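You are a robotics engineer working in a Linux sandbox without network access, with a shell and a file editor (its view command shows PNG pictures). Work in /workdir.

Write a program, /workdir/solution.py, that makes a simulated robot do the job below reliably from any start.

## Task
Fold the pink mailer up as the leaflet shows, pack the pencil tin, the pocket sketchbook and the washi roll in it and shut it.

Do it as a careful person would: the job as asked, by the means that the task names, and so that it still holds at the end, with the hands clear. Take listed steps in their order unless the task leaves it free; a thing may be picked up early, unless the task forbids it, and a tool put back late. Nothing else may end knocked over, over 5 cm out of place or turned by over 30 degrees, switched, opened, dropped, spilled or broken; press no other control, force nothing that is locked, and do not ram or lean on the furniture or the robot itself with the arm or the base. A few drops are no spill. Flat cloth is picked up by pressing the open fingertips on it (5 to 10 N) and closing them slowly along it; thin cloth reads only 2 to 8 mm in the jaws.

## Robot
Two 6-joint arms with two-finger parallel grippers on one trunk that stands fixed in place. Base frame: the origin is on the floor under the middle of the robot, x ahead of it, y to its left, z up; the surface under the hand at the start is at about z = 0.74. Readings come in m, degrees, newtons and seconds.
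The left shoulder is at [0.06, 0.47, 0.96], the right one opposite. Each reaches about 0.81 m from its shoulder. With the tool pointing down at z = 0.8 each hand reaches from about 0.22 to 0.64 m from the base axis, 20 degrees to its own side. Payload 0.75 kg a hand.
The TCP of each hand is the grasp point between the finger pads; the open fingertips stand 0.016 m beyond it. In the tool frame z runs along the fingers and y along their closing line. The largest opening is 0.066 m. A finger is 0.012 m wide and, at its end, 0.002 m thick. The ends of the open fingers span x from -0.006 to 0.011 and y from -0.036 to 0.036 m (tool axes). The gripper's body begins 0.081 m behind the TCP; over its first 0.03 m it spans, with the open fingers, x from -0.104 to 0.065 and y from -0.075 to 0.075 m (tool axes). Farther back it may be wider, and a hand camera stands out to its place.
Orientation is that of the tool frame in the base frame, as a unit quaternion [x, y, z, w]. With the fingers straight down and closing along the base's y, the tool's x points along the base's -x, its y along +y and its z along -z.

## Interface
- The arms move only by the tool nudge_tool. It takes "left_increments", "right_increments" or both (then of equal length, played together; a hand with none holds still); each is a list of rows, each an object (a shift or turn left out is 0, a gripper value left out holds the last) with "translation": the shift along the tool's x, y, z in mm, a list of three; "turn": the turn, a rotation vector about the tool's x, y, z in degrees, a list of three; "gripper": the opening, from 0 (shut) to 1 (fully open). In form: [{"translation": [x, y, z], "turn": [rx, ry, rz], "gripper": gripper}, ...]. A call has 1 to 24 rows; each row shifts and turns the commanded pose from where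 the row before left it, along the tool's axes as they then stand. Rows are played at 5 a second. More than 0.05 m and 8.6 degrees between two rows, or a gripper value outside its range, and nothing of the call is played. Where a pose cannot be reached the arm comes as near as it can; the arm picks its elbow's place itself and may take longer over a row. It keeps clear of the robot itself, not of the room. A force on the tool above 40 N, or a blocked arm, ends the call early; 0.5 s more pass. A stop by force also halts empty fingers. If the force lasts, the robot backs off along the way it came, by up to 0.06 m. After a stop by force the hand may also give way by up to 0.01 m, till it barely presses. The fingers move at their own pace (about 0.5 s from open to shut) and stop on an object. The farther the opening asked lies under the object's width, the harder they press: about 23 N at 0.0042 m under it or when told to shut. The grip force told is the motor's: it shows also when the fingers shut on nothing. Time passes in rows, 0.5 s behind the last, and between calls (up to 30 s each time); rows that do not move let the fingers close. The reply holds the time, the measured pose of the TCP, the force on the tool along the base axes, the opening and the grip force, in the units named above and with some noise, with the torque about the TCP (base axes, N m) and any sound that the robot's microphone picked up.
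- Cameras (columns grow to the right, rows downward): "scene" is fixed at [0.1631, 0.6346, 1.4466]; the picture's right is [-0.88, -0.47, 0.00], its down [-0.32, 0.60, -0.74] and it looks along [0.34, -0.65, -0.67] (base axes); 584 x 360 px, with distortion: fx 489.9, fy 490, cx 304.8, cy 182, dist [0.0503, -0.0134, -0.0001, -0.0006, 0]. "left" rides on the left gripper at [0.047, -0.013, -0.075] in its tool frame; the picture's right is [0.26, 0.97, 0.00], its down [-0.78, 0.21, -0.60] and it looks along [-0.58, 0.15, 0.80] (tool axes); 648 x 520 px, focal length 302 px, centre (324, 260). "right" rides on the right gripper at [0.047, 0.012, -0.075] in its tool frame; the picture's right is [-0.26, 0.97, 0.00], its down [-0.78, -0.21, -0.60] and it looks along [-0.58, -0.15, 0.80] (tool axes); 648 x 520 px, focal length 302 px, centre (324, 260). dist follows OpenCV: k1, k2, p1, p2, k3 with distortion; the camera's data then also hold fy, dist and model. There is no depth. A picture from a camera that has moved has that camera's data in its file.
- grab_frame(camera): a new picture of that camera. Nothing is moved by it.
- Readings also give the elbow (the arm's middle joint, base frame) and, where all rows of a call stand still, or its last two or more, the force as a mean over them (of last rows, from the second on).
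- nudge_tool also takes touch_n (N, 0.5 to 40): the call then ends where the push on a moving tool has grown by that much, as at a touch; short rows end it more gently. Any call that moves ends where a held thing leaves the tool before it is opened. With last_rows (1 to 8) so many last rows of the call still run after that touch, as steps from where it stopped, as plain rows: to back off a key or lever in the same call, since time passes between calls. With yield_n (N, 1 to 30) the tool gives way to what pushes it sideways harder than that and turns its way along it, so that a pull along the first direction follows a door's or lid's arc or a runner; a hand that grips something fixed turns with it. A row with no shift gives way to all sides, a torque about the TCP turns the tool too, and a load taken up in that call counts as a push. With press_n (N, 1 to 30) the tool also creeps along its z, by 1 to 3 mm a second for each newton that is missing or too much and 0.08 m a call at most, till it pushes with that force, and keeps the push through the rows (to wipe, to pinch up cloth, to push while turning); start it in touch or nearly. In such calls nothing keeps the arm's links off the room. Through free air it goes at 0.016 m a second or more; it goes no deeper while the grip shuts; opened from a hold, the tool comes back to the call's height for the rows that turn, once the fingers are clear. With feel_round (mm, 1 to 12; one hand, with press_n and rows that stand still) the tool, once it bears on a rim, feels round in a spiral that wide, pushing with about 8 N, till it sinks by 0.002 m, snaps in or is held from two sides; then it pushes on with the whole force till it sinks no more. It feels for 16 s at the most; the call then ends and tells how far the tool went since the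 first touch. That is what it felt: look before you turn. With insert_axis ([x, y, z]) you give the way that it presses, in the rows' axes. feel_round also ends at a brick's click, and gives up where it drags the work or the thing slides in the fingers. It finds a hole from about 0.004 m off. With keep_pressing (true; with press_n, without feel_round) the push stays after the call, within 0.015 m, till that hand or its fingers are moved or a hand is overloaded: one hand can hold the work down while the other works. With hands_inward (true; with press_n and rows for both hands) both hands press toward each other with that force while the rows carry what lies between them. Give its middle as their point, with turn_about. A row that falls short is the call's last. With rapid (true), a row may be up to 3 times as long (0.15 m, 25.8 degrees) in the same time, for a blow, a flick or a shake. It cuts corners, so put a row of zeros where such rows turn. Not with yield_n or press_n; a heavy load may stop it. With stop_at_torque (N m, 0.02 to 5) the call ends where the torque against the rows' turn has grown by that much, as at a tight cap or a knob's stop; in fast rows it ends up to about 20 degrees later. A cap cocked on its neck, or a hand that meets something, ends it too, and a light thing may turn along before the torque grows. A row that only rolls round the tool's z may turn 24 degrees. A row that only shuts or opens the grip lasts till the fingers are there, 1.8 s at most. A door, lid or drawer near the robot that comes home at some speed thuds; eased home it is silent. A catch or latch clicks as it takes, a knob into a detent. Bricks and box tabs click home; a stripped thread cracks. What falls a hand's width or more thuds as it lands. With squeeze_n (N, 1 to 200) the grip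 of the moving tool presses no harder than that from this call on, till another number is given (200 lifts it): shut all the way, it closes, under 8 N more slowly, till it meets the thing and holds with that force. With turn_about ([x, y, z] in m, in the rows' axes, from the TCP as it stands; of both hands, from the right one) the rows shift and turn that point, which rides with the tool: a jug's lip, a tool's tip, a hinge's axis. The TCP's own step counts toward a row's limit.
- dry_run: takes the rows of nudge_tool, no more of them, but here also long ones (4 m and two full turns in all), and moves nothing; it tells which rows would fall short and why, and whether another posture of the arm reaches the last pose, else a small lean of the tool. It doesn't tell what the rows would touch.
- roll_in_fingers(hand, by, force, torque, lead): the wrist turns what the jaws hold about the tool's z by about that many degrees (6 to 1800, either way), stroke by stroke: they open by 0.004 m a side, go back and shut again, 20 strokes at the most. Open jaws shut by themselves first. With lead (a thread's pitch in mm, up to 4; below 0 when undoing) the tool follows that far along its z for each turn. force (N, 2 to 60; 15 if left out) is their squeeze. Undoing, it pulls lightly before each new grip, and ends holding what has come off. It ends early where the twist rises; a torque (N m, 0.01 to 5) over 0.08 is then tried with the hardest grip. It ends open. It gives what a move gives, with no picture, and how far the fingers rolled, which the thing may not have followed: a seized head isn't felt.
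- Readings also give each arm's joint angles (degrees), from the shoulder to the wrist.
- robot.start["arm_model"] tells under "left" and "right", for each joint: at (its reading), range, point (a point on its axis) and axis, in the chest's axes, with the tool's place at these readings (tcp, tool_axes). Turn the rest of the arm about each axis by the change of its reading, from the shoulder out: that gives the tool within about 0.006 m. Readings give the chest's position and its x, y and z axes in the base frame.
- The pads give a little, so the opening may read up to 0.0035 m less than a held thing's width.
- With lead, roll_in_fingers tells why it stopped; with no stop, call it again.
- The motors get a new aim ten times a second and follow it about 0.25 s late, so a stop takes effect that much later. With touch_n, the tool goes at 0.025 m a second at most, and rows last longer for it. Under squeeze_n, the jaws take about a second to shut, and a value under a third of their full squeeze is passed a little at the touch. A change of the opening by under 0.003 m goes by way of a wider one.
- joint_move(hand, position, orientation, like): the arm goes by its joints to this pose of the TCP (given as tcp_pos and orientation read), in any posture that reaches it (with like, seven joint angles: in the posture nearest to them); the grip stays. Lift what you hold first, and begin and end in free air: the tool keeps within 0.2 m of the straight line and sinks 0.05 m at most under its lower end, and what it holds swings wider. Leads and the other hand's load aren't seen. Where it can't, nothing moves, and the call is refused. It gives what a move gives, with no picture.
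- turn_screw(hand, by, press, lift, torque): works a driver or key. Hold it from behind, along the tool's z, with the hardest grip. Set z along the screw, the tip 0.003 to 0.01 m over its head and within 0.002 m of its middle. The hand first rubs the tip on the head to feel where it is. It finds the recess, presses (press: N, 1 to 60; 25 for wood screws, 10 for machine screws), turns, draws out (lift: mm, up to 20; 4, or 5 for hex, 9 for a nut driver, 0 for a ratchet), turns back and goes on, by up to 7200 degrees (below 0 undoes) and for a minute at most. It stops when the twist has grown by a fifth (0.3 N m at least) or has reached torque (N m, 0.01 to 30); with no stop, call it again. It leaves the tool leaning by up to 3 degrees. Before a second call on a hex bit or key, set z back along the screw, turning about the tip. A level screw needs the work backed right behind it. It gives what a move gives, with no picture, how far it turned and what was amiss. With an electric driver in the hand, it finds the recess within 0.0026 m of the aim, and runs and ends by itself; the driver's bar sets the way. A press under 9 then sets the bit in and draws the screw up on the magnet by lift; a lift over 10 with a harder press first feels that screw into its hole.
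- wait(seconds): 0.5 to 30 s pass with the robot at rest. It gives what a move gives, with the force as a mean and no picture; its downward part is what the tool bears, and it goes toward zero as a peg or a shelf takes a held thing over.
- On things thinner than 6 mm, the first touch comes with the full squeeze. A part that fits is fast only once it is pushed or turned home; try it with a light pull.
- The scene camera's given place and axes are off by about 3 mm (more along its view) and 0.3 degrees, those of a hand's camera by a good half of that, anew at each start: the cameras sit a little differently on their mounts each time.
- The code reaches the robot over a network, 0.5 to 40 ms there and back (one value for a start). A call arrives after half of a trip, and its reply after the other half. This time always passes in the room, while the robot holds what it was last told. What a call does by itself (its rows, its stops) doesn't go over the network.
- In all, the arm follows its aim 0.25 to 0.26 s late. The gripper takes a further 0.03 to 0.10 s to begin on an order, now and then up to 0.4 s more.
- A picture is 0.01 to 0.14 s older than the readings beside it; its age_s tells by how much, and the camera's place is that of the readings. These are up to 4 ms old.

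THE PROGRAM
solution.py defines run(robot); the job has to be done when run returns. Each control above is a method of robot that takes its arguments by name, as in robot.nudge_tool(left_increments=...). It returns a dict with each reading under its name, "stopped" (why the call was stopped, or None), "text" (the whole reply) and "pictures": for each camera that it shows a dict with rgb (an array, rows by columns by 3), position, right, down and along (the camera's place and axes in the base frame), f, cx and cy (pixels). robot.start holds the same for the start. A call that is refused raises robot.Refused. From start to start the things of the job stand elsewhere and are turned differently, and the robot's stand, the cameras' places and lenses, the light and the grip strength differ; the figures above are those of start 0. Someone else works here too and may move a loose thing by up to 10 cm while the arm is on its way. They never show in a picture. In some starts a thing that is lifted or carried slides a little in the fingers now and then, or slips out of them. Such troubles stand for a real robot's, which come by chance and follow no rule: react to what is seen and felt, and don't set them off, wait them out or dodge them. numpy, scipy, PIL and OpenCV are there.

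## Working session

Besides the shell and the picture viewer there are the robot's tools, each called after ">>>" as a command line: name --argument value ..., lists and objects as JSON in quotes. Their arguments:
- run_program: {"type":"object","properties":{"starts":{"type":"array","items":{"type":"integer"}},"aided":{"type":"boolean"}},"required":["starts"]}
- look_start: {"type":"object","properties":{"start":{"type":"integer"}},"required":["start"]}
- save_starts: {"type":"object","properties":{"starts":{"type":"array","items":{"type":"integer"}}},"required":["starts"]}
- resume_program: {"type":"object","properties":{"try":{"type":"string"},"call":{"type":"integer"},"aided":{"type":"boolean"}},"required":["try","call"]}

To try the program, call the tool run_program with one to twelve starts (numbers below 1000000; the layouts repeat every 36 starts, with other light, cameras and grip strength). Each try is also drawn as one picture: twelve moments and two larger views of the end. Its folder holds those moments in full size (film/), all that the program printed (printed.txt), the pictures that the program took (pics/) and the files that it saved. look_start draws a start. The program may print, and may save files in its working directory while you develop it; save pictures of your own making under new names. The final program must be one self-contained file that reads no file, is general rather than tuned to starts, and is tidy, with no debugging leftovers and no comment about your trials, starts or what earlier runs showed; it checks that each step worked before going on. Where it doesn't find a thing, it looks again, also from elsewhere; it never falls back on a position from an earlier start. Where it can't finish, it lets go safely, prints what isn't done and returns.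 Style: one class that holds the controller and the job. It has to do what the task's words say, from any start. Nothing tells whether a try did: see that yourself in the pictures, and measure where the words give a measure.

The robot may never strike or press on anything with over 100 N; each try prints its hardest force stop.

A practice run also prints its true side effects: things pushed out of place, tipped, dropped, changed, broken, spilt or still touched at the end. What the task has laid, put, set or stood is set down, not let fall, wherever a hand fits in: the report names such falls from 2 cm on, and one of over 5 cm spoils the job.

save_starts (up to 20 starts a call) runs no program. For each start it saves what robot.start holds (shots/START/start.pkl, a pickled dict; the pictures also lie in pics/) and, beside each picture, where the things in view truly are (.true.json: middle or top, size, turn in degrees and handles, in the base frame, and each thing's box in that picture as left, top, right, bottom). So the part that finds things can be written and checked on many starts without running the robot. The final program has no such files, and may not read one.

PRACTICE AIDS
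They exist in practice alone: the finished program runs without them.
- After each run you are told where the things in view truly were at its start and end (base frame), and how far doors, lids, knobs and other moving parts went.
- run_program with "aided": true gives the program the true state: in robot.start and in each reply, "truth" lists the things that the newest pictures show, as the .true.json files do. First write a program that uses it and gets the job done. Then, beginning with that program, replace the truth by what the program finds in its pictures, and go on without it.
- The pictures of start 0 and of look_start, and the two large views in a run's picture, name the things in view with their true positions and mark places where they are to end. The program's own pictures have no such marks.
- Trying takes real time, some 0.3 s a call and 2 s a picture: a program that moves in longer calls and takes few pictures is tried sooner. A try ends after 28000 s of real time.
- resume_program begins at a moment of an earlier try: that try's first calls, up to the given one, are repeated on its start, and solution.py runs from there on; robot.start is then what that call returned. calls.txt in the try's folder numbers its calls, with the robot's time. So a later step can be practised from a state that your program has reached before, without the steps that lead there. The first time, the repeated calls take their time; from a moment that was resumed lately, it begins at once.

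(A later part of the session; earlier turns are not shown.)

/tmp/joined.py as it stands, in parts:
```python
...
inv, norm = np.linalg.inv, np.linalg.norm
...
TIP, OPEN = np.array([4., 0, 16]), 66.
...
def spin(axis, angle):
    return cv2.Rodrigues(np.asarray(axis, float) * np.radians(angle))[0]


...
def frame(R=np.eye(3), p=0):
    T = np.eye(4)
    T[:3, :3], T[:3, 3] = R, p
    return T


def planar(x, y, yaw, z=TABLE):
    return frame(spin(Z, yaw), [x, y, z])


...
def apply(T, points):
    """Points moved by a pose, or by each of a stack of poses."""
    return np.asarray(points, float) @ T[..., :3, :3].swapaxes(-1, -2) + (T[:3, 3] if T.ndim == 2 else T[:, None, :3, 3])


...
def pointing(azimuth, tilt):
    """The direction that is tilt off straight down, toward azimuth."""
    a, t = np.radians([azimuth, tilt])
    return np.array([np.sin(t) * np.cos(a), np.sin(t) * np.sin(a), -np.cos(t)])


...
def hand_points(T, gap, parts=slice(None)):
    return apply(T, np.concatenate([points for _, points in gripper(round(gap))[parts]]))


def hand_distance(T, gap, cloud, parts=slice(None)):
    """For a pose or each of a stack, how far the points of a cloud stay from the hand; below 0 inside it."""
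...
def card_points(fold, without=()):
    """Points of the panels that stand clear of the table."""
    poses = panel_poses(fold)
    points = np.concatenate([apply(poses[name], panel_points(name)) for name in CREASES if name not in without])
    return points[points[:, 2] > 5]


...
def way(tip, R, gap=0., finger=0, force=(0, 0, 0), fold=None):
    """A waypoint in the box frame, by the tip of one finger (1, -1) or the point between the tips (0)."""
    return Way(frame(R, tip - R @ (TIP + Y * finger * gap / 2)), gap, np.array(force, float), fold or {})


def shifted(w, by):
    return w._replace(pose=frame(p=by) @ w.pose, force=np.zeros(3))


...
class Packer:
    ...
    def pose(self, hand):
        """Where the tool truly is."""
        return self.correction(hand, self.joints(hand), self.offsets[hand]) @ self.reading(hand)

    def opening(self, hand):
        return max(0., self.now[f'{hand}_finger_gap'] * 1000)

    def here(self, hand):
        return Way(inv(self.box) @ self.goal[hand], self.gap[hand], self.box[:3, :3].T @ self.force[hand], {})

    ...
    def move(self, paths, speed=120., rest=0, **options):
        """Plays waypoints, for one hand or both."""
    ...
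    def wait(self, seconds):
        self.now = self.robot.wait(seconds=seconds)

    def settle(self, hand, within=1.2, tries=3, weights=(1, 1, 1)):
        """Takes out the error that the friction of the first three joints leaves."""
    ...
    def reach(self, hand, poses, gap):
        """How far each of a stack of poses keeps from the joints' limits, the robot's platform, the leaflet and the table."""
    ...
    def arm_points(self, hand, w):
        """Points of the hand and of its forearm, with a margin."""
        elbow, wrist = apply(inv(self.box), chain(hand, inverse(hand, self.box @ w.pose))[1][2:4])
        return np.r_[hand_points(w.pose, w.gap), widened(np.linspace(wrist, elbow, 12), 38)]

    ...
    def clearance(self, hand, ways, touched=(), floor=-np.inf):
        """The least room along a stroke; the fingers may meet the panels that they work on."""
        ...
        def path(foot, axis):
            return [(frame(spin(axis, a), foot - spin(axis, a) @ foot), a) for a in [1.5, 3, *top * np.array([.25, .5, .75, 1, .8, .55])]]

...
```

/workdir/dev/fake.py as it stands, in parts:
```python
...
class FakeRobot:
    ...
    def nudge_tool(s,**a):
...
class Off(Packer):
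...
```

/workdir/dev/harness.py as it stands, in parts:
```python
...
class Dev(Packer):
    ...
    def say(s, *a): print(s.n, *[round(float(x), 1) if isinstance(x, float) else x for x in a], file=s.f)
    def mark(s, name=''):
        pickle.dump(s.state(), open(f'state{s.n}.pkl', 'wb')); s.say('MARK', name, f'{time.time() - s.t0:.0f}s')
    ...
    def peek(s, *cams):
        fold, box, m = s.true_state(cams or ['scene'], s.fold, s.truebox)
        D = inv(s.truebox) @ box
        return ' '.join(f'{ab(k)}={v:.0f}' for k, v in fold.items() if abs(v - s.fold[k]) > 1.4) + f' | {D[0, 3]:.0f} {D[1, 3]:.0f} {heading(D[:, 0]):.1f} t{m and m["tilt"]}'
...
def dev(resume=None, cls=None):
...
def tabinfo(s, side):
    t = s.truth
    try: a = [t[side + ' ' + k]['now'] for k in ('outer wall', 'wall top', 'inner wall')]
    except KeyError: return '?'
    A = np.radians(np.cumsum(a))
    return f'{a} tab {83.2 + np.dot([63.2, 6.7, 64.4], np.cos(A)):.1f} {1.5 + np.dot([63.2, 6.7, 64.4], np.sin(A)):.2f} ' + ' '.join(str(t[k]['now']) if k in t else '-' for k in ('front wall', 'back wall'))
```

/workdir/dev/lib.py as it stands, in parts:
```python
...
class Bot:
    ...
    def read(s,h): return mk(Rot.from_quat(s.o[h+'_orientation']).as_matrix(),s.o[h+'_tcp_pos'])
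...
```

View /workdir/runs/064_start29/film.png

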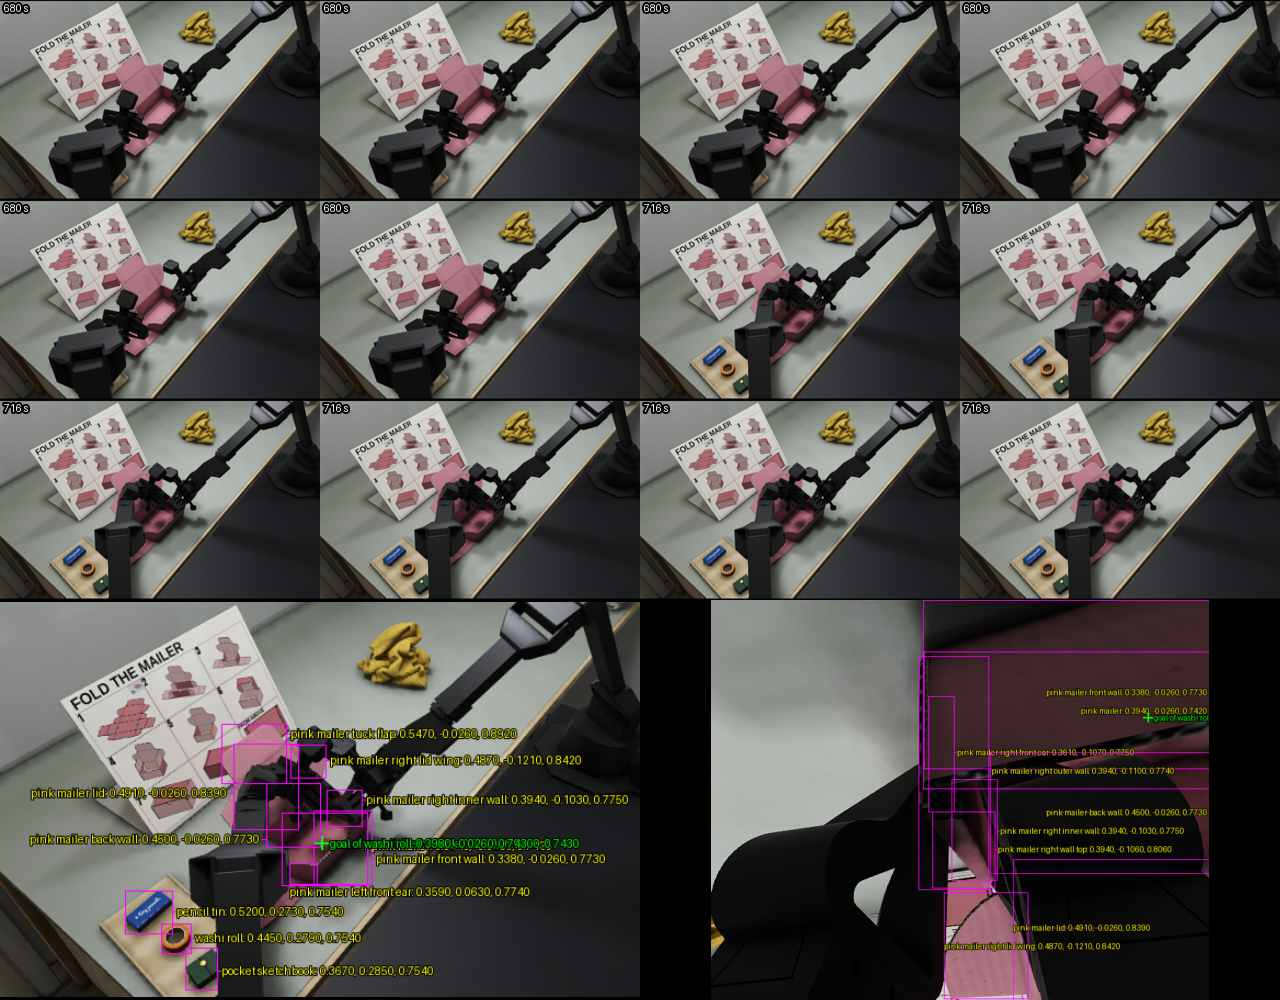

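```bash
cd /workdir; cat dev/fake.py | head -40; cat > dev/t25.py <<'E'
import sys; sys.path.insert(0,'/workdir/dev')
from fake import *
def search(hand,bx,by,lid=-35):
    s=SIDE[hand]; F=OTHER[hand]; P=hand[0].upper(); Q=F[0].upper()
    d=Off(planar(bx,by,-90),FW=86,BW=89,L=lid,RLW=13,**{P+'FE':90,P+'BE':90,P+'OW':90,P+'WT':68,P+'IW':112,Q+'FE':68,Q+'BE':60,Q+'IW':11} if hand=='left' else {P+'FE':90,P+'BE':90,P+'OW':90,P+'WT':68,P+'IW':112,Q+'FE':90,Q+'BE':90,Q+'OW':90,Q+'WT':80,Q+'IW':100})
    d.rear=bx+260
    own=tuple(f'{hand} {p}' for p in ('outer wall','wall top','inner wall','front ear','back ear'))
    keys=list(itertools.product((36,44,52,60),(-30,-15,0,15,30,45,60),(0,90,180,270),(-36,-24,-12,0,12,24,36)))
    Fp=np.array([way(np.array([77.*s,y,72]),aim(pointing(90-s*(90-az),t),spin(Z,-s*(90-az))@X)@spin(Z,r),4).pose for t,az,r,y in keys])
    room=np.minimum(d.reach(F,Fp,4),d.reach(F,frame(p=35*Z)@Fp,4))
    room=np.minimum(room,np.minimum(hand_distance(Fp,4,card_points(d.fold),BODY)-5,hand_distance(Fp,4,card_points(d.fold,own),FINGERS)+2))
    ok=room>0; Fp=Fp[ok]; room=room[ok]; keys=[k for k,o in zip(keys,ok) if o]
    out=[]
    for f,t,y,z in itertools.product((1,-1),(-16,-8,0,8,16,24,32),(-30,-20,-10,0,10,20,30),(30,42)):
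        w=way(np.array([80.*s,y,z]),spin(X,t)@aim(-Z,-s*f*X),10)
        r=d.clearance(hand,[w,shifted(w,spin(X,t)@Z*50)],own)
        if r<0: continue
        rr=np.minimum(np.minimum(room,r),hand_distance(Fp,4,np.r_[d.arm_points(hand,w),hand_points(w.pose,10)]))
        if len(rr): i=rr.argmax(); out.append((round(rr[i],1),round(r),(f,t,y,z),keys[i]))
    out.sort(reverse=True); print(hand,bx,by,len(Fp))
    for o in out[:5]: print('  ',o)
for a in (('left',390,-130),('left',350,-170),('right',390,0),('right',350,-50),('right',340,-90)): search(*a)
E
python dev/t25.py | sed 's/np.float64//g'
```

```text
import sys; sys.path.insert(0,'/workdir/dev')
from harness import *
class FakeRobot:
    def __init__(s,n=29):
        s.start=pickle.load(open(f'/workdir/shots/{n}/start.pkl','rb')); s.o={k:v for k,v in s.start.items() if k not in('pictures','truth','text')}; s.o['stopped']=None; s.calls=0; s.rows=0
        s.T={h:frame(Rotation.from_quat(s.o[h+'_orientation']).as_matrix(),np.array(s.o[h+'_tcp_pos'])*1000) for h in HANDS}
    def nudge_tool(s,**a):
        s.calls+=1
        for h in HANDS:
            for r in a.get(h+'_increments',[]):
                s.rows+=1
                assert norm(r.get('translation',[0,0,0]))<=50 and norm(r.get('turn',[0,0,0]))<=8.6
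                s.T[h]=s.T[h]@frame(spin(r.get('turn',[0,0,0]),1),r.get('translation',[0,0,0]))
                if 'gripper' in r: s.o[h+'_finger_gap']=max(r['gripper']*.066,.06*('squeeze_n' in a))
            q=inverse(h,s.T[h]); s.o[h+'_joint angles']=np.insert(q,2,0); s.o[h+'_tcp_pos']=s.T[h][:3,3]/1000; s.o[h+'_orientation']=Rotation.from_matrix(s.T[h][:3,:3]).as_quat()
        return dict(s.o)
    def wait(s,seconds): return dict(s.o)
class Off(Packer):
    quiet=('pinched','closed','carried','pressed','slid','travel','tool')
    def __init__(s,box,**fold):
        super().__init__(FakeRobot()); s.box=box; s.t=time.time()
        s.bias={h:np.zeros(6) for h in HANDS}
        s.set(**fold)
    def set(s,**fold):
        for k in CREASES:
            if ab(k) in fold: s.fold[k]=float(fold[ab(k)])
    def say(s,*a):
        if isinstance(a[0],list): return
        if a[0]=='travel' and a[2]<5 or a[0] not in s.quiet: print(*[round(float(x),1) if isinstance(x,float) else x for x in a],f'({time.time()-s.t:.1f}s)'); s.t=time.time()
    def peek(s,*a): return ''
    def miss(s,h): return np.zeros(3)
    def explain(s,hand,ways,touched):
        out=[]
        for w in ways:
            fold={**s.fold,**w.fold}; P=panel_poses(fold); q=inverse(hand,s.box@w.pose)
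            t=[(s.reach(hand,w.pose[None],w.gap)[0],'reach%s'%np.minimum(q-LIMITS[0],LIMITS[1]-q).argmin())]
            for n in CREASES:
                c=apply(P[n],panel_points(n)); c=c[c[:,2]>5]
                t.append((hand_distance(w.pose,w.gap,c,BODY)-5,'B'+ab(n)))
                if n not in touched: t.append((hand_distance(w.pose,w.gap,c,FINGERS)+2,'F'+ab(n)))
left 390 -130 279
   ((2.6), 3, (-1, 32, -20, 42), (60, 0, 90, 0))
   ((2.5), 10, (-1, 32, -10, 42), (52, 0, 90, 12))
   ((2.5), 5, (1, 32, -10, 42), (44, -15, 90, 0))
   ((2.5), 5, (1, 24, -20, 42), (44, -15, 90, 0))
   ((2.5), 3, (1, 16, -30, 42), (44, -15, 90, 0))
left 350 -170 245
   ((2.6), 3, (-1, 32, -20, 42), (60, 0, 90, 0))
   ((2.5), 5, (-1, 32, -10, 42), (52, 0, 90, 12))
   ((1.3), 1, (-1, 24, -30, 42), (60, 0, 90, 0))
   ((0.9), 1, (1, 24, -10, 30), (52, 0, 90, 12))
   ((0.8), 1, (-1, 24, -20, 30), (52, 0, 90, 12))
right 390 0 328
   ((4.6), 13, (-1, 0, 0, 42), (60, 45, 90, -36))
   ((4.6), 8, (1, 8, 10, 42), (60, 45, 0, -36))
   ((3.3), 3, (-1, 0, 10, 30), (60, 45, 0, -36))
   ((3.2), 5, (-1, 0, 10, 42), (60, 45, 90, -36))
   ((3.0), 4, (-1, -16, -20, 42), (60, 45, 0, -36))
right 350 -50 331
   ((4.6), 13, (-1, 0, 0, 42), (60, 45, 90, -36))
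   ((3.2), 5, (-1, 0, 10, 42), (60, 45, 90, -36))
   ((2.6), 4, (-1, -8, 0, 42), (60, 45, 90, -24))
   ((2.2), 2, (-1, 0, 20, 42), (60, 45, 180, -24))
   ((1.9), 3, (1, 32, -20, 42), (60, 0, 270, 0))
right 340 -90 270
   ((2.7), 5, (-1, 0, 10, 42), (60, 45, 90, -24))
   ((2.6), 4, (-1, -8, 0, 42), (60, 45, 90, -24))
   ((2.5), 10, (1, 32, -10, 42), (52, 0, 270, 12))
   ((2.5), 3, (1, 32, -20, 42), (52, 0, 270, 12))
   ((2.2), 3, (-1, 16, -30, 42), (44, -15, 270, 0))
```

```bash
cd /workdir; cat > solution.py <<'E'
import sys; sys.path.insert(0,'/workdir/dev')
from harness import *
def job(s):
    hand='right'
    def tell(t,h='right'):
        p=s.peek(hand); T=inv(s.box)@s.pose(h)
        s.say(t,round(s.opening(hand),1),s.now[hand+'_grasp_force'],apply(T,TIP).round(1),np.array(s.now[h+'_force']).round(),tabinfo(s,'right'),p.split('|')[1])
    b=s.here('left'); s.move({'left':[b._replace(force=-Z*9,gap=32)]},20,rest=2)
    w=s.here(hand)._replace(gap=0); tell('start')
    for q in (1,2,3):
        s.move({hand:[w._replace(gap=15)]},30,rest=2); s.move({hand:[w]},30,rest=14,squeeze_n=q); tell(q)
    s.move({hand:[w._replace(gap=15)]},30,rest=2)
    w=way(np.array([79.5,-12,50]),w.pose[:3,:3],15); s.move({hand:[w]},30); s.settle(hand,1.5)
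    s.move({hand:[w._replace(gap=0)]},30,rest=8,squeeze_n=7); tell('shallow'); s.mark()
    R0=w.pose[:3,:3]; finger=int(np.sign(R0[0,1]))
    for a in (0,5,10,20,30):
        gap=9.3*np.cos(np.radians(a))+20*np.sin(np.radians(a))
        s.move({hand:[way(np.array([84.2,-12,48]),spin(Y,a)@R0,gap,finger,-Z*9)._replace(gap=0)]},20,rest=1); tell(a)
run=dev(('059_start29',366))(job)
E
```

```text
(no output)
```

>>> resume_program --try "059_start29" --call 366 --aided true

```text
start 29: the program ran to its end; ended at 681 s after 28 calls; force stops 0; side effects: parcel right side is still touched; parcel right inner is still touched; parcel left front ear is still touched; parcel left back ear is still touched; picture: runs/066_start29/film.png
truly, at the start (base frame, m): pink mailer middle [0.366, -0.065, 0.741], turned -102.0 degrees; pencil tin middle [0.52, 0.273, 0.754], turned -90.0 degrees; pink mailer inside top [0.37, -0.066, 0.743], turned -102.0 degrees; pocket sketchbook middle [0.367, 0.285, 0.754], turned -11.0 degrees; washi roll middle [0.445, 0.279, 0.754], turned -95.0 degrees; pink mailer front wall middle [0.286, -0.048, 0.741], turned to 0.0 degrees (shut 90.0, open 0.0); pink mailer back wall middle [0.448, -0.083, 0.741], turned to -0.0 degrees (shut 90.0, open 0.0); pink mailer right outer wall middle [0.342, -0.178, 0.741], turned to -0.0 degrees (shut 90.0, open 0.0); pink mailer right front ear middle [0.265, -0.148, 0.741], turned to -0.0 degrees (shut 90.0, open 0.0); order board middle [0.445, 0.279, 0.745], turned -95.0 degrees; pink mailer left front ear middle [0.308, 0.052, 0.741], turned to -0.0 degrees (shut 90.0, open 0.0); pink mailer left outer wall middle [0.39, 0.047, 0.741], turned to -0.0 degrees (shut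 90.0, open 0.0); pink mailer right back ear middle [0.425, -0.182, 0.741], turned to 0.0 degrees (shut 90.0, open 0.0); pink mailer right wall top middle [0.335, -0.212, 0.741], turned to -0.0 degrees (shut 90.0, open 0.0); pink mailer left back ear middle [0.468, 0.018, 0.741], turned to 0.0 degrees (shut 90.0, open 0.0); pink mailer left wall top middle [0.398, 0.081, 0.741], turned to -0.0 degrees (shut 90.0, open 0.0)
truly, at the end (base frame, m): pink mailer middle [0.405, -0.063, 0.741], turned -87.0 degrees; pencil tin middle [0.52, 0.273, 0.754], turned -90.0 degrees; pink mailer inside top [0.409, -0.062, 0.743], turned -87.0 degrees; washi roll middle [0.445, 0.279, 0.754], turned -95.0 degrees; pink mailer right front ear middle [0.378, -0.145, 0.774], turned to 89.3 degrees (shut 90.0, open 0.0); pink mailer right wall top middle [0.41, -0.144, 0.807], turned to 48.1 degrees (shut 90.0, open 0.0); pink mailer right inner wall middle [0.409, -0.131, 0.781], turned to 111.4 degrees (shut 90.0, open 0.0); pink mailer right outer wall middle [0.41, -0.146, 0.773], turned to 88.9 degrees (shut 90.0, open 0.0); pink mailer left back ear middle [0.436, 0.036, 0.772], turned to 42.5 degrees (shut 90.0, open 0.0); pink mailer left front ear middle [0.365, 0.026, 0.773], turned to 60.6 degrees (shut 90.0, open 0.0); pink mailer left outer wall middle [0.398, 0.052, 0.742], turned to 0.8 degrees (shut 90.0, open 0.0); pink mailer right back ear middle [0.439, -0.141, 0.772], turned to 89.4 degrees (shut 90.0, open 0.0); pink mailer left wall top middle [0.396, 0.087, 0.742], turned to 0.6 degrees (shut 90.0, open 0.0); pink mailer left lid wing middle [0.48, 0.037, 0.846], turned to 0.0 degrees (shut 90.0, open 0.0); pink mailer front wall middle [0.35, -0.066, 0.772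], turned to 84.5 degrees (shut 90.0, open 0.0); pink mailer left inner wall middle [0.394, 0.12, 0.749], turned to 11.3 degrees (shut 90.0, open 0.0)
truly, parts that move: pink mailer front wall turns from 90 (shut) to 0 (open) degrees: 0 at the start, 0 to 84.7 on the way, 84.5 at the end; pink mailer back wall turns from 90 (shut) to 0 (open) degrees: -0 at the start, -0 to 91.4 on the way, 84.1 at the end; pink mailer right outer wall turns from 90 (shut) to 0 (open) degrees: -0 at the start, -0 to 90.2 on the way, 88.9 at the end; pink mailer right front ear turns from 90 (shut) to 0 (open) degrees: -0 at the start, -0 to 89.7 on the way, 89.3 at the end; pink mailer left front ear turns from 90 (shut) to 0 (open) degrees: -0 at the start, -0 to 71.5 on the way, 60.6 at the end; pink mailer left outer wall turns from 90 (shut) to 0 (open) degrees: -0 at the start, -0 to 2.8 on the way, 0.8 at the end; pink mailer right back ear turns from 90 (shut) to 0 (open) degrees: 0 at the start, 0 to 89.7 on the way, 89.4 at the end; pink mailer right wall top turns from 90 (shut) to 0 (open) degrees: -0 at the start, -0 to 68.2 on the way, 48.1 at the end
```

```bash
cd /workdir; ./o | grep -v -e travel -e force -e tool
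```

```text
368 start 8.6 23.0 [78. 3.3 20.2] [-4. -3. 10.] [90.1, 67.9, 112.1] tab 77.0 2.81 80.3 83.4 -4 11 4.1 t0
371 1 9.5 3.5 [78.7 2.5 20.4] [-1. -2. 0.] [90.1, 66.3, 113.6] tab 77.0 2.98 80.3 83.5 -3 11 3.9 t0
374 2 9.3 4.4 [78.9 3.1 20.5] [-2. -2. 2.] [90.1, 65.9, 114.0] tab 77.0 3.03 80.3 83.8 -3 12 3.9 t0
377 3 9.1 4.9 [79.5 3.5 20.2] [2. 1. 2.] [90.1, 65.9, 114.0] tab 77.0 3.03 80.4 84.0 -2 12 3.9 t0
384 shallow 9.6 6.5 [83.4 -8.4 47.7] [-2. -1. 2.] [90.1, 66.4, 113.5] tab 76.9 2.97 81.5 - 1 13 4.5 t1
384 MARK 43s
386 0 9.7 6.7 [84.2 -8.3 43.7] [-0. 0. 8.] [90.2, 67.1, 112.8] tab 76.9 2.89 82.1 - 1 13 4.8 t0
388 5 9.6 8.0 [ 84.7 -11.2 42.4] [5. 7. 0.] [90.0, 67.4, 112.5] tab 76.9 2.87 82.9 - 2 11 3.5 t0
390 10 10.9 7.9 [ 84.6 -13. 42.1] [ 2. 3. -0.] [90.0, 66.4, 112.7] tab 76.0 2.99 83.6 - 3 10 3.0 t0
392 20 15.1 7.4 [ 83.3 -14.2 42.5] [4. 4. 0.] [89.6, 56.3, 113.2] tab 65.9 5.22 84.2 - 4 10 2.5 t0
394 30 19.5 7.4 [ 82.6 -14.3 44.7] [2. 1. 0.] [88.9, 48.1, 111.4] tab 55.8 9.38 84.5 - 4 9 2.4 t0
394 MARK end 57s
```

```bash
cd /workdir; python - <<'E'
s=open('dev/t25.py').read()
s=s.replace("(36,44,52,60),(-30,-15,0,15,30,45,60),(0,90,180,270),(-36,-24,-12,0,12,24,36)","(20,28,36,44,52,60),(-30,-15,0,15),(0,45,90,135,180,225,270,315),(4,14,24,34)")
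s=s.replace("(1,-1),(-16,-8,0,8,16,24,32),(-30,-20,-10,0,10,20,30),(30,42)","(1,-1),(24,32,40,48),(-24,-16,-8,0),(42,50)")
s=s.replace("    for o in out[:5]: print('  ',o)","    for o in out[:4]: print('  ',o)")
s=s.replace("for a in (('left',390,-130),('left',350,-170),('right',390,0),('right',350,-50),('right',340,-90))","for a in (('left',390,-130),('left',390,-130,-55),('right',390,0),('right',390,0,-55),('right',350,-50,-55),('right',340,-90,-55))")
open('dev/t25.py','w').write(s)
E
python dev/t25.py | sed 's/np.float64//g'
```

```text
left 390 -130 221
   ((4.9), 8, (1, 32, -16, 50), (28, -30, 135, 4))
   ((4.8), 6, (1, 40, 0, 50), (20, -30, 135, 14))
   ((4.5), 7, (-1, 48, 0, 50), (20, 15, 315, 34))
   ((3.8), 4, (1, 40, -8, 50), (20, -30, 135, 14))
left 390 -130 444
   ((9.1), 13, (1, 32, -8, 50), (20, -15, 135, 34))
   ((9.1), 10, (-1, 40, -8, 50), (20, -30, 0, 34))
   ((9.0), 11, (1, 32, 0, 42), (36, -15, 135, 34))
   ((8.8), 13, (1, 24, -16, 50), (28, -30, 180, 34))
right 390 0 189
   ((5.5), 6, (1, 40, -16, 50), (52, 0, 225, 4))
   ((4.4), 6, (-1, 40, 0, 50), (28, -15, 225, 14))
   ((3.8), 8, (-1, 32, -16, 50), (36, -15, 225, 4))
   ((3.8), 4, (-1, 40, -8, 50), (28, -15, 225, 4))
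right 390 0 322
   ((8.4), 8, (-1, 32, -16, 50), (36, -15, 225, 24))
   ((8.3), 13, (-1, 32, -8, 50), (44, -15, 225, 14))
   ((8.3), 9, (-1, 24, -24, 50), (44, -15, 225, 14))
   ((8.2), 17, (1, 32, -8, 50), (44, -15, 225, 14))
right 350 -50 237
   ((8.2), 17, (1, 32, -8, 50), (44, -15, 225, 14))
   ((6.9), 11, (1, 32, -8, 42), (44, -15, 225, 14))
   ((6.9), 10, (1, 40, -8, 50), (52, 0, 225, 14))
   ((6.8), 7, (1, 48, 0, 50), (36, 0, 90, 34))
right 340 -90 129
   ((6.9), 10, (1, 40, -8, 50), (52, 0, 225, 14))
   ((5.9), 6, (1, 40, -16, 50), (44, 0, 180, 34))
   ((5.6), 7, (1, 32, -24, 50), (52, 0, 225, 14))
   ((5.3), 15, (1, 40, 0, 50), (52, 0, 225, 24))
```

```bash
cd /workdir; cat > solution.py <<'E'
import time,os
def run(robot):
    t=time.time()
    for i in range(2):
        robot.nudge_tool(right_increments=[{'translation':[0,0,(-1)**k]} for k in range(24)])
    a=time.time(); robot.wait(seconds=10); b=time.time(); robot.grab_frame(camera='left'); c=time.time()
    open('/tmp/par.txt','a').write('%.1f rows %.1f wait %.1f pic %.1f\n'%(t%1000,a-t,b-a,c-b))
    open('out.txt','a').write('%.1f rows %.1f wait %.1f pic %.1f\n'%(t%1000,a-t,b-a,c-b))
E
```

```text
(no output)
```

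>>> run_program --starts '[1,2,3,4]'

```text
start 1: the program ran to its end; ended at 21 s after 4 calls; force stops 0; side effects: none; picture: runs/067_start1/film.png
truly, at the start (base frame, m): pink mailer middle [0.33, -0.15, 0.741], turned 0.0 degrees; pencil tin middle [0.477, 0.149, 0.754], turned 103.0 degrees; pink mailer inside top [0.33, -0.146, 0.743], turned 0.0 degrees; pocket sketchbook middle [0.629, 0.17, 0.754], turned -178.0 degrees; washi roll middle [0.552, 0.159, 0.754], turned 98.0 degrees; pink mailer back wall middle [0.33, -0.067, 0.741], turned to -0.0 degrees (shut 90.0, open 0.0); pink mailer front wall middle [0.33, -0.233, 0.741], turned to 0.0 degrees (shut 90.0, open 0.0); pink mailer tuck flap middle [0.33, 0.092, 0.741], turned to -0.0 degrees (shut 90.0, open 0.0); pink mailer left outer wall middle [0.215, -0.15, 0.741], turned to -0.0 degrees (shut 90.0, open 0.0); pink mailer left back ear middle [0.227, -0.068, 0.741], turned to 0.0 degrees (shut 90.0, open 0.0); pink mailer right outer wall middle [0.445, -0.15, 0.741], turned to -0.0 degrees (shut 90.0, open 0.0); pink mailer right back ear middle [0.433, -0.068, 0.741], turned to 0.0 degrees (shut 90.0, open 0.0); pink mailer left front ear middle [0.227, -0.232, 0.741], turned to -0.0 degrees (shut 90.0, open 0.0); pink mailer right front ear middle [0.433, -0.232, 0.741], turned to -0.0 degrees (shut 90.0, open 0.0); pink mailer lid middle [0.33, 0.014, 0.741], turned to -0.0 degrees (shut 90.0, open 0.0); pink mailer right wall top middle [0.48, -0.15, 0.741], turned to -0.0 degrees (shut 90.0, open 0.0)
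truly, at the end (base frame, m): pink mailer middle [0.33, -0.15, 0.741], turned 0.0 degrees; pencil tin middle [0.477, 0.149, 0.754], turned 103.0 degrees; pink mailer inside top [0.33, -0.146, 0.743], turned 0.0 degrees; pocket sketchbook middle [0.629, 0.17, 0.754], turned -178.0 degrees; washi roll middle [0.552, 0.159, 0.754], turned 98.0 degrees; pink mailer back wall middle [0.33, -0.067, 0.741], turned to -0.0 degrees (shut 90.0, open 0.0); pink mailer front wall middle [0.33, -0.233, 0.741], turned to 0.0 degrees (shut 90.0, open 0.0); pink mailer tuck flap middle [0.33, 0.092, 0.741], turned to -0.0 degrees (shut 90.0, open 0.0); pink mailer left outer wall middle [0.215, -0.15, 0.741], turned to -0.0 degrees (shut 90.0, open 0.0); pink mailer left back ear middle [0.227, -0.068, 0.741], turned to 0.0 degrees (shut 90.0, open 0.0); pink mailer right outer wall middle [0.445, -0.15, 0.741], turned to -0.0 degrees (shut 90.0, open 0.0); pink mailer right back ear middle [0.433, -0.068, 0.741], turned to 0.0 degrees (shut 90.0, open 0.0); pink mailer left front ear middle [0.227, -0.232, 0.741], turned to -0.0 degrees (shut 90.0, open 0.0); pink mailer right front ear middle [0.433, -0.232, 0.741], turned to -0.0 degrees (shut 90.0, open 0.0); pink mailer lid middle [0.33, 0.014, 0.741], turned to -0.0 degrees (shut 90.0, open 0.0); pink mailer right wall top middle [0.48, -0.15, 0.741], turned to -0.0 degrees (shut 90.0, open 0.0)
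truly, parts that move: pink mailer back wall turns from 90 (shut) to 0 (open) degrees: -0 at the start, -0 to -0 on the way, -0 at the end; pink mailer front wall turns from 90 (shut) to 0 (open) degrees: 0 at the start, 0 to 0 on the way, 0 at the end; pink mailer tuck flap turns from 90 (shut) to 0 (open) degrees: -0 at the start, -0 to -0 on the way, -0 at the end; pink mailer left outer wall turns from 90 (shut) to 0 (open) degrees: -0 at the start, -0 to -0 on the way, -0 at the end; pink mailer left back ear turns from 90 (shut) to 0 (open) degrees: 0 at the start, 0 to 0 on the way, 0 at the end; pink mailer right outer wall turns from 90 (shut) to 0 (open) degrees: -0 at the start, -0 to -0 on the way, -0 at the end; pink mailer right back ear turns from 90 (shut) to 0 (open) degrees: 0 at the start, 0 to 0 on the way, 0 at the end; pink mailer left front ear turns from 90 (shut) to 0 (open) degrees: -0 at the start, -0 to -0 on the way, -0 at the end

start 2: the program ran to its end; ended at 21 s after 4 calls; force stops 0; side effects: none; picture: runs/067_start2/film.png
truly, at the start (base frame, m): pink mailer middle [0.369, -0.168, 0.741], turned -103.0 degrees; pencil tin middle [0.519, 0.169, 0.754], turned -86.0 degrees; pink mailer inside top [0.373, -0.169, 0.743], turned -103.0 degrees; pocket sketchbook middle [0.365, 0.172, 0.754], turned -7.0 degrees; washi roll middle [0.443, 0.17, 0.754], turned -91.0 degrees; pink mailer back wall middle [0.45, -0.186, 0.741], turned to -0.0 degrees (shut 90.0, open 0.0); pink mailer left outer wall middle [0.395, -0.056, 0.741], turned to -0.0 degrees (shut 90.0, open 0.0); order board middle [0.443, 0.17, 0.745], turned -91.0 degrees; pink mailer left back ear middle [0.471, -0.086, 0.741],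 turned to 0.0 degrees (shut 90.0, open 0.0); pink mailer front wall middle [0.289, -0.149, 0.741], turned to 0.0 degrees (shut 90.0, open 0.0); pink mailer left wall top middle [0.402, -0.022, 0.741], turned to -0.0 degrees (shut 90.0, open 0.0); pink mailer left front ear middle [0.312, -0.05, 0.741], turned to -0.0 degrees (shut 90.0, open 0.0); pink mailer right outer wall middle [0.344, -0.28, 0.741], turned to -0.0 degrees (shut 90.0, open 0.0); pink mailer right back ear middle [0.426, -0.286, 0.741], turned to 0.0 degrees (shut 90.0, open 0.0); pink mailer left inner wall middle [0.41, 0.011, 0.741], turned to -0.0 degrees (shut 90.0, open 0.0); pink mailer lid middle [0.529, -0.204, 0.741], turned to -0.0 degrees (shut 90.0, open 0.0)
truly, at the end (base frame, m): pink mailer middle [0.369, -0.168, 0.741], turned -103.0 degrees; pencil tin middle [0.519, 0.169, 0.754], turned -86.0 degrees; pink mailer inside top [0.373, -0.169, 0.743], turned -103.0 degrees; pocket sketchbook middle [0.365, 0.172, 0.754], turned -7.0 degrees; washi roll middle [0.443, 0.17, 0.754], turned -91.0 degrees; pink mailer back wall middle [0.45, -0.186, 0.741], turned to -0.0 degrees (shut 90.0, open 0.0); pink mailer left outer wall middle [0.395, -0.056, 0.741], turned to -0.0 degrees (shut 90.0, open 0.0); order board middle [0.443, 0.17, 0.745], turned -91.0 degrees; pink mailer left back ear middle [0.471, -0.086, 0.741], turned to 0.0 degrees (shut 90.0, open 0.0); pink mailer front wall middle [0.289, -0.149, 0.741], turned to 0.0 degrees (shut 90.0, open 0.0); pink mailer left wall top middle [0.402, -0.022, 0.741], turned to -0.0 degrees (shut 90.0, open 0.0); pink mailer left front ear middle [0.312, -0.05, 0.741], turned to -0.0 degrees (shut 90.0, open 0.0); pink mailer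 right outer wall middle [0.344, -0.28, 0.741], turned to -0.0 degrees (shut 90.0, open 0.0); pink mailer right back ear middle [0.426, -0.286, 0.741], turned to 0.0 degrees (shut 90.0, open 0.0); pink mailer left inner wall middle [0.41, 0.011, 0.741], turned to -0.0 degrees (shut 90.0, open 0.0); pink mailer lid middle [0.529, -0.204, 0.741], turned to -0.0 degrees (shut 90.0, open 0.0)
truly, parts that move: pink mailer back wall turns from 90 (shut) to 0 (open) degrees: -0 at the start, -0 to -0 on the way, -0 at the end; pink mailer left outer wall turns from 90 (shut) to 0 (open) degrees: -0 at the start, -0 to -0 on the way, -0 at the end; pink mailer left back ear turns from 90 (shut) to 0 (open) degrees: 0 at the start, 0 to 0 on the way, 0 at the end; pink mailer front wall turns from 90 (shut) to 0 (open) degrees: 0 at the start, 0 to 0 on the way, 0 at the end; pink mailer left wall top turns from 90 (shut) to 0 (open) degrees: -0 at the start, -0 to -0 on the way, -0 at the end; pink mailer left front ear turns from 90 (shut) to 0 (open) degrees: -0 at the start, -0 to -0 on the way, -0 at the end; pink mailer right outer wall turns from 90 (shut) to 0 (open) degrees: -0 at the start, -0 to -0 on the way, -0 at the end; pink mailer right back ear turns from 90 (shut) to 0 (open) degrees: 0 at the start, 0 to 0 on the way, 0 at the end

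start 3: the program ran to its end; ended at 21 s after 4 calls; force stops 0; side effects: none; picture: runs/067_start3/film.png
truly, at the start (base frame, m): pink mailer middle [0.305, -0.163, 0.741], turned -70.0 degrees; pencil tin middle [0.482, 0.173, 0.754], turned -85.0 degrees; pink mailer inside top [0.309, -0.162, 0.743], turned -70.0 degrees; pocket sketchbook middle [0.328, 0.174, 0.754], turned -6.0 degrees; washi roll middle [0.406, 0.174, 0.754], turned -90.0 degrees; pink mailer back wall middle [0.384, -0.135, 0.741], turned to -0.0 degrees (shut 90.0, open 0.0); order board middle [0.406, 0.174, 0.745], turned -90.0 degrees; pink mailer left outer wall middle [0.267, -0.055, 0.741], turned to -0.0 degrees (shut 90.0, open 0.0); pink mailer left back ear middle [0.348, -0.039, 0.741], turned to 0.0 degrees (shut 90.0, open 0.0); pink mailer front wall middle [0.227, -0.191, 0.741], turned to 0.0 degrees (shut 90.0, open 0.0); pink mailer right back ear middle [0.417, -0.232, 0.741], turned to 0.0 degrees (shut 90.0, open 0.0); pink mailer right outer wall middle [0.344, -0.271, 0.741], turned to -0.0 degrees (shut 90.0, open 0.0); pink mailer left wall top middle [0.255, -0.022, 0.741], turned to -0.0 degrees (shut 90.0, open 0.0); pink mailer left front ear middle [0.194, -0.094, 0.741], turned to -0.0 degrees (shut 90.0, open 0.0); pink mailer lid middle [0.46, -0.108, 0.741], turned to -0.0 degrees (shut 90.0, open 0.0); pink mailer left lid wing middle [0.428, -0.018, 0.741], turned to 0.0 degrees (shut 90.0, open 0.0)
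truly, at the end (base frame, m): pink mailer middle [0.305, -0.163, 0.741], turned -70.0 degrees; pencil tin middle [0.482, 0.173, 0.754], turned -85.0 degrees; pink mailer inside top [0.309, -0.162, 0.743], turned -70.0 degrees; pocket sketchbook middle [0.328, 0.174, 0.754], turned -6.0 degrees; washi roll middle [0.406, 0.174, 0.754], turned -90.0 degrees; pink mailer back wall middle [0.384, -0.135, 0.741], turned to -0.0 degrees (shut 90.0, open 0.0); order board middle [0.406, 0.174, 0.745], turned -90.0 degrees; pink mailer left outer wall middle [0.267, -0.055, 0.741], turned to -0.0 degrees (shut 90.0, open 0.0); pink mailer left back ear middle [0.348, -0.039, 0.741], turned to 0.0 degrees (shut 90.0, open 0.0); pink mailer front wall middle [0.227, -0.191, 0.741], turned to 0.0 degrees (shut 90.0, open 0.0); pink mailer right back ear middle [0.417, -0.232, 0.741], turned to 0.0 degrees (shut 90.0, open 0.0); pink mailer right outer wall middle [0.344, -0.271, 0.741], turned to -0.0 degrees (shut 90.0, open 0.0); pink mailer left wall top middle [0.255, -0.022, 0.741], turned to -0.0 degrees (shut 90.0, open 0.0); pink mailer left front ear middle [0.194, -0.094, 0.741], turned to -0.0 degrees (shut 90.0, open 0.0); pink mailer lid middle [0.46, -0.108, 0.741], turned to -0.0 degrees (shut 90.0, open 0.0); pink mailer left lid wing middle [0.428, -0.018, 0.741], turned to 0.0 degrees (shut 90.0, open 0.0)
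truly, parts that move: pink mailer back wall turns from 90 (shut) to 0 (open) degrees: -0 at the start, -0 to -0 on the way, -0 at the end; pink mailer left outer wall turns from 90 (shut) to 0 (open) degrees: -0 at the start, -0 to -0 on the way, -0 at the end; pink mailer left back ear turns from 90 (shut) to 0 (open) degrees: 0 at the start, 0 to 0 on the way, 0 at the end; pink mailer front wall turns from 90 (shut) to 0 (open) degrees: 0 at the start, 0 to 0 on the way, 0 at the end; pink mailer right back ear turns from 90 (shut) to 0 (open) degrees: 0 at the start, 0 to 0 on the way, 0 at the end; pink mailer right outer wall turns from 90 (shut) to 0 (open) degrees: -0 at the start, -0 to -0 on the way, -0 at the end; pink mailer left wall top turns from 90 (shut) to 0 (open) degrees: -0 at the start, -0 to -0 on the way, -0 at the end; pink mailer left front ear turns from 90 (shut) to 0 (open) degrees: -0 at the start, -0 to -0 on the way, -0 at the end

start 4: the program ran to its end; ended at 21 s after 4 calls; force stops 0; side effects: none; picture: runs/067_start4/film.png
truly, at the start (base frame, m): pink mailer middle [0.36, -0.175, 0.741], turned -110.0 degrees; pencil tin middle [0.518, 0.135, 0.754], turned -82.0 degrees; pink mailer inside top [0.364, -0.177, 0.743], turned -110.0 degrees; pocket sketchbook middle [0.364, 0.129, 0.754], turned -3.0 degrees; washi roll middle [0.442, 0.132, 0.754], turned -87.0 degrees; order board middle [0.442, 0.132, 0.745], turned -87.0 degrees; pink mailer left inner wall middle [0.421, -0.002, 0.741], turned to -0.0 degrees (shut 90.0, open 0.0); pink mailer back wall middle [0.438, -0.203, 0.741], turned to -0.0 degrees (shut 90.0, open 0.0); pink mailer front wall middle [0.282, -0.148, 0.741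], turned to 0.0 degrees (shut 90.0, open 0.0); pink mailer left front ear middle [0.317, -0.051, 0.741], turned to -0.0 degrees (shut 90.0, open 0.0); pink mailer left wall top middle [0.41, -0.034, 0.741], turned to -0.0 degrees (shut 90.0, open 0.0); pink mailer right outer wall middle [0.321, -0.284, 0.741], turned to -0.0 degrees (shut 90.0, open 0.0); pink mailer right back ear middle [0.402, -0.299, 0.741], turned to 0.0 degrees (shut 90.0, open 0.0); pink mailer left outer wall middle [0.398, -0.067, 0.741], turned to -0.0 degrees (shut 90.0, open 0.0); pink mailer left back ear middle [0.471, -0.106, 0.741], turned to 0.0 degrees (shut 90.0, open 0.0); pink mailer right front ear middle [0.249, -0.245, 0.741], turned to -0.0 degrees (shut 90.0, open 0.0)
truly, at the end (base frame, m): pink mailer middle [0.36, -0.175, 0.741], turned -110.0 degrees; pencil tin middle [0.518, 0.135, 0.754], turned -82.0 degrees; pink mailer inside top [0.364, -0.177, 0.743], turned -110.0 degrees; pocket sketchbook middle [0.364, 0.129, 0.754], turned -3.0 degrees; washi roll middle [0.442, 0.132, 0.754], turned -87.0 degrees; order board middle [0.442, 0.132, 0.745], turned -87.0 degrees; pink mailer left inner wall middle [0.421, -0.002, 0.741], turned to -0.0 degrees (shut 90.0, open 0.0); pink mailer back wall middle [0.438, -0.203, 0.741], turned to -0.0 degrees (shut 90.0, open 0.0); pink mailer front wall middle [0.282, -0.148, 0.741], turned to 0.0 degrees (shut 90.0, open 0.0); pink mailer left front ear middle [0.317, -0.051, 0.741], turned to -0.0 degrees (shut 90.0, open 0.0); pink mailer left wall top middle [0.41, -0.034, 0.741], turned to -0.0 degrees (shut 90.0, open 0.0); pink mailer right outer wall middle [0.321, -0.284, 0.741], turned to -0.0 degrees (shut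 90.0, open 0.0); pink mailer right back ear middle [0.402, -0.299, 0.741], turned to 0.0 degrees (shut 90.0, open 0.0); pink mailer left outer wall middle [0.398, -0.067, 0.741], turned to -0.0 degrees (shut 90.0, open 0.0); pink mailer left back ear middle [0.471, -0.106, 0.741], turned to 0.0 degrees (shut 90.0, open 0.0); pink mailer right front ear middle [0.249, -0.245, 0.741], turned to -0.0 degrees (shut 90.0, open 0.0)
truly, parts that move: pink mailer left inner wall turns from 90 (shut) to 0 (open) degrees: -0 at the start, -0 to -0 on the way, -0 at the end; pink mailer back wall turns from 90 (shut) to 0 (open) degrees: -0 at the start, -0 to -0 on the way, -0 at the end; pink mailer front wall turns from 90 (shut) to 0 (open) degrees: 0 at the start, 0 to 0 on the way, 0 at the end; pink mailer left front ear turns from 90 (shut) to 0 (open) degrees: -0 at the start, -0 to -0 on the way, -0 at the end; pink mailer left wall top turns from 90 (shut) to 0 (open) degrees: -0 at the start, -0 to -0 on the way, -0 at the end; pink mailer right outer wall turns from 90 (shut) to 0 (open) degrees: -0 at the start, -0 to -0 on the way, -0 at the end; pink mailer right back ear turns from 90 (shut) to 0 (open) degrees: 0 at the start, 0 to 0 on the way, 0 at the end; pink mailer left outer wall turns from 90 (shut) to 0 (open) degrees: -0 at the start, -0 to -0 on the way, -0 at the end
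```

```bash
cd /workdir; cat $(ls -d runs/* | tail -4 | sed 's/$/\/out.txt/')
```

```text
676.3 rows 6.3 wait 6.0 pic 0.8
678.2 rows 7.5 wait 6.1 pic 0.7
676.4 rows 6.9 wait 6.1 pic 0.8
675.9 rows 6.6 wait 5.7 pic 0.8
```

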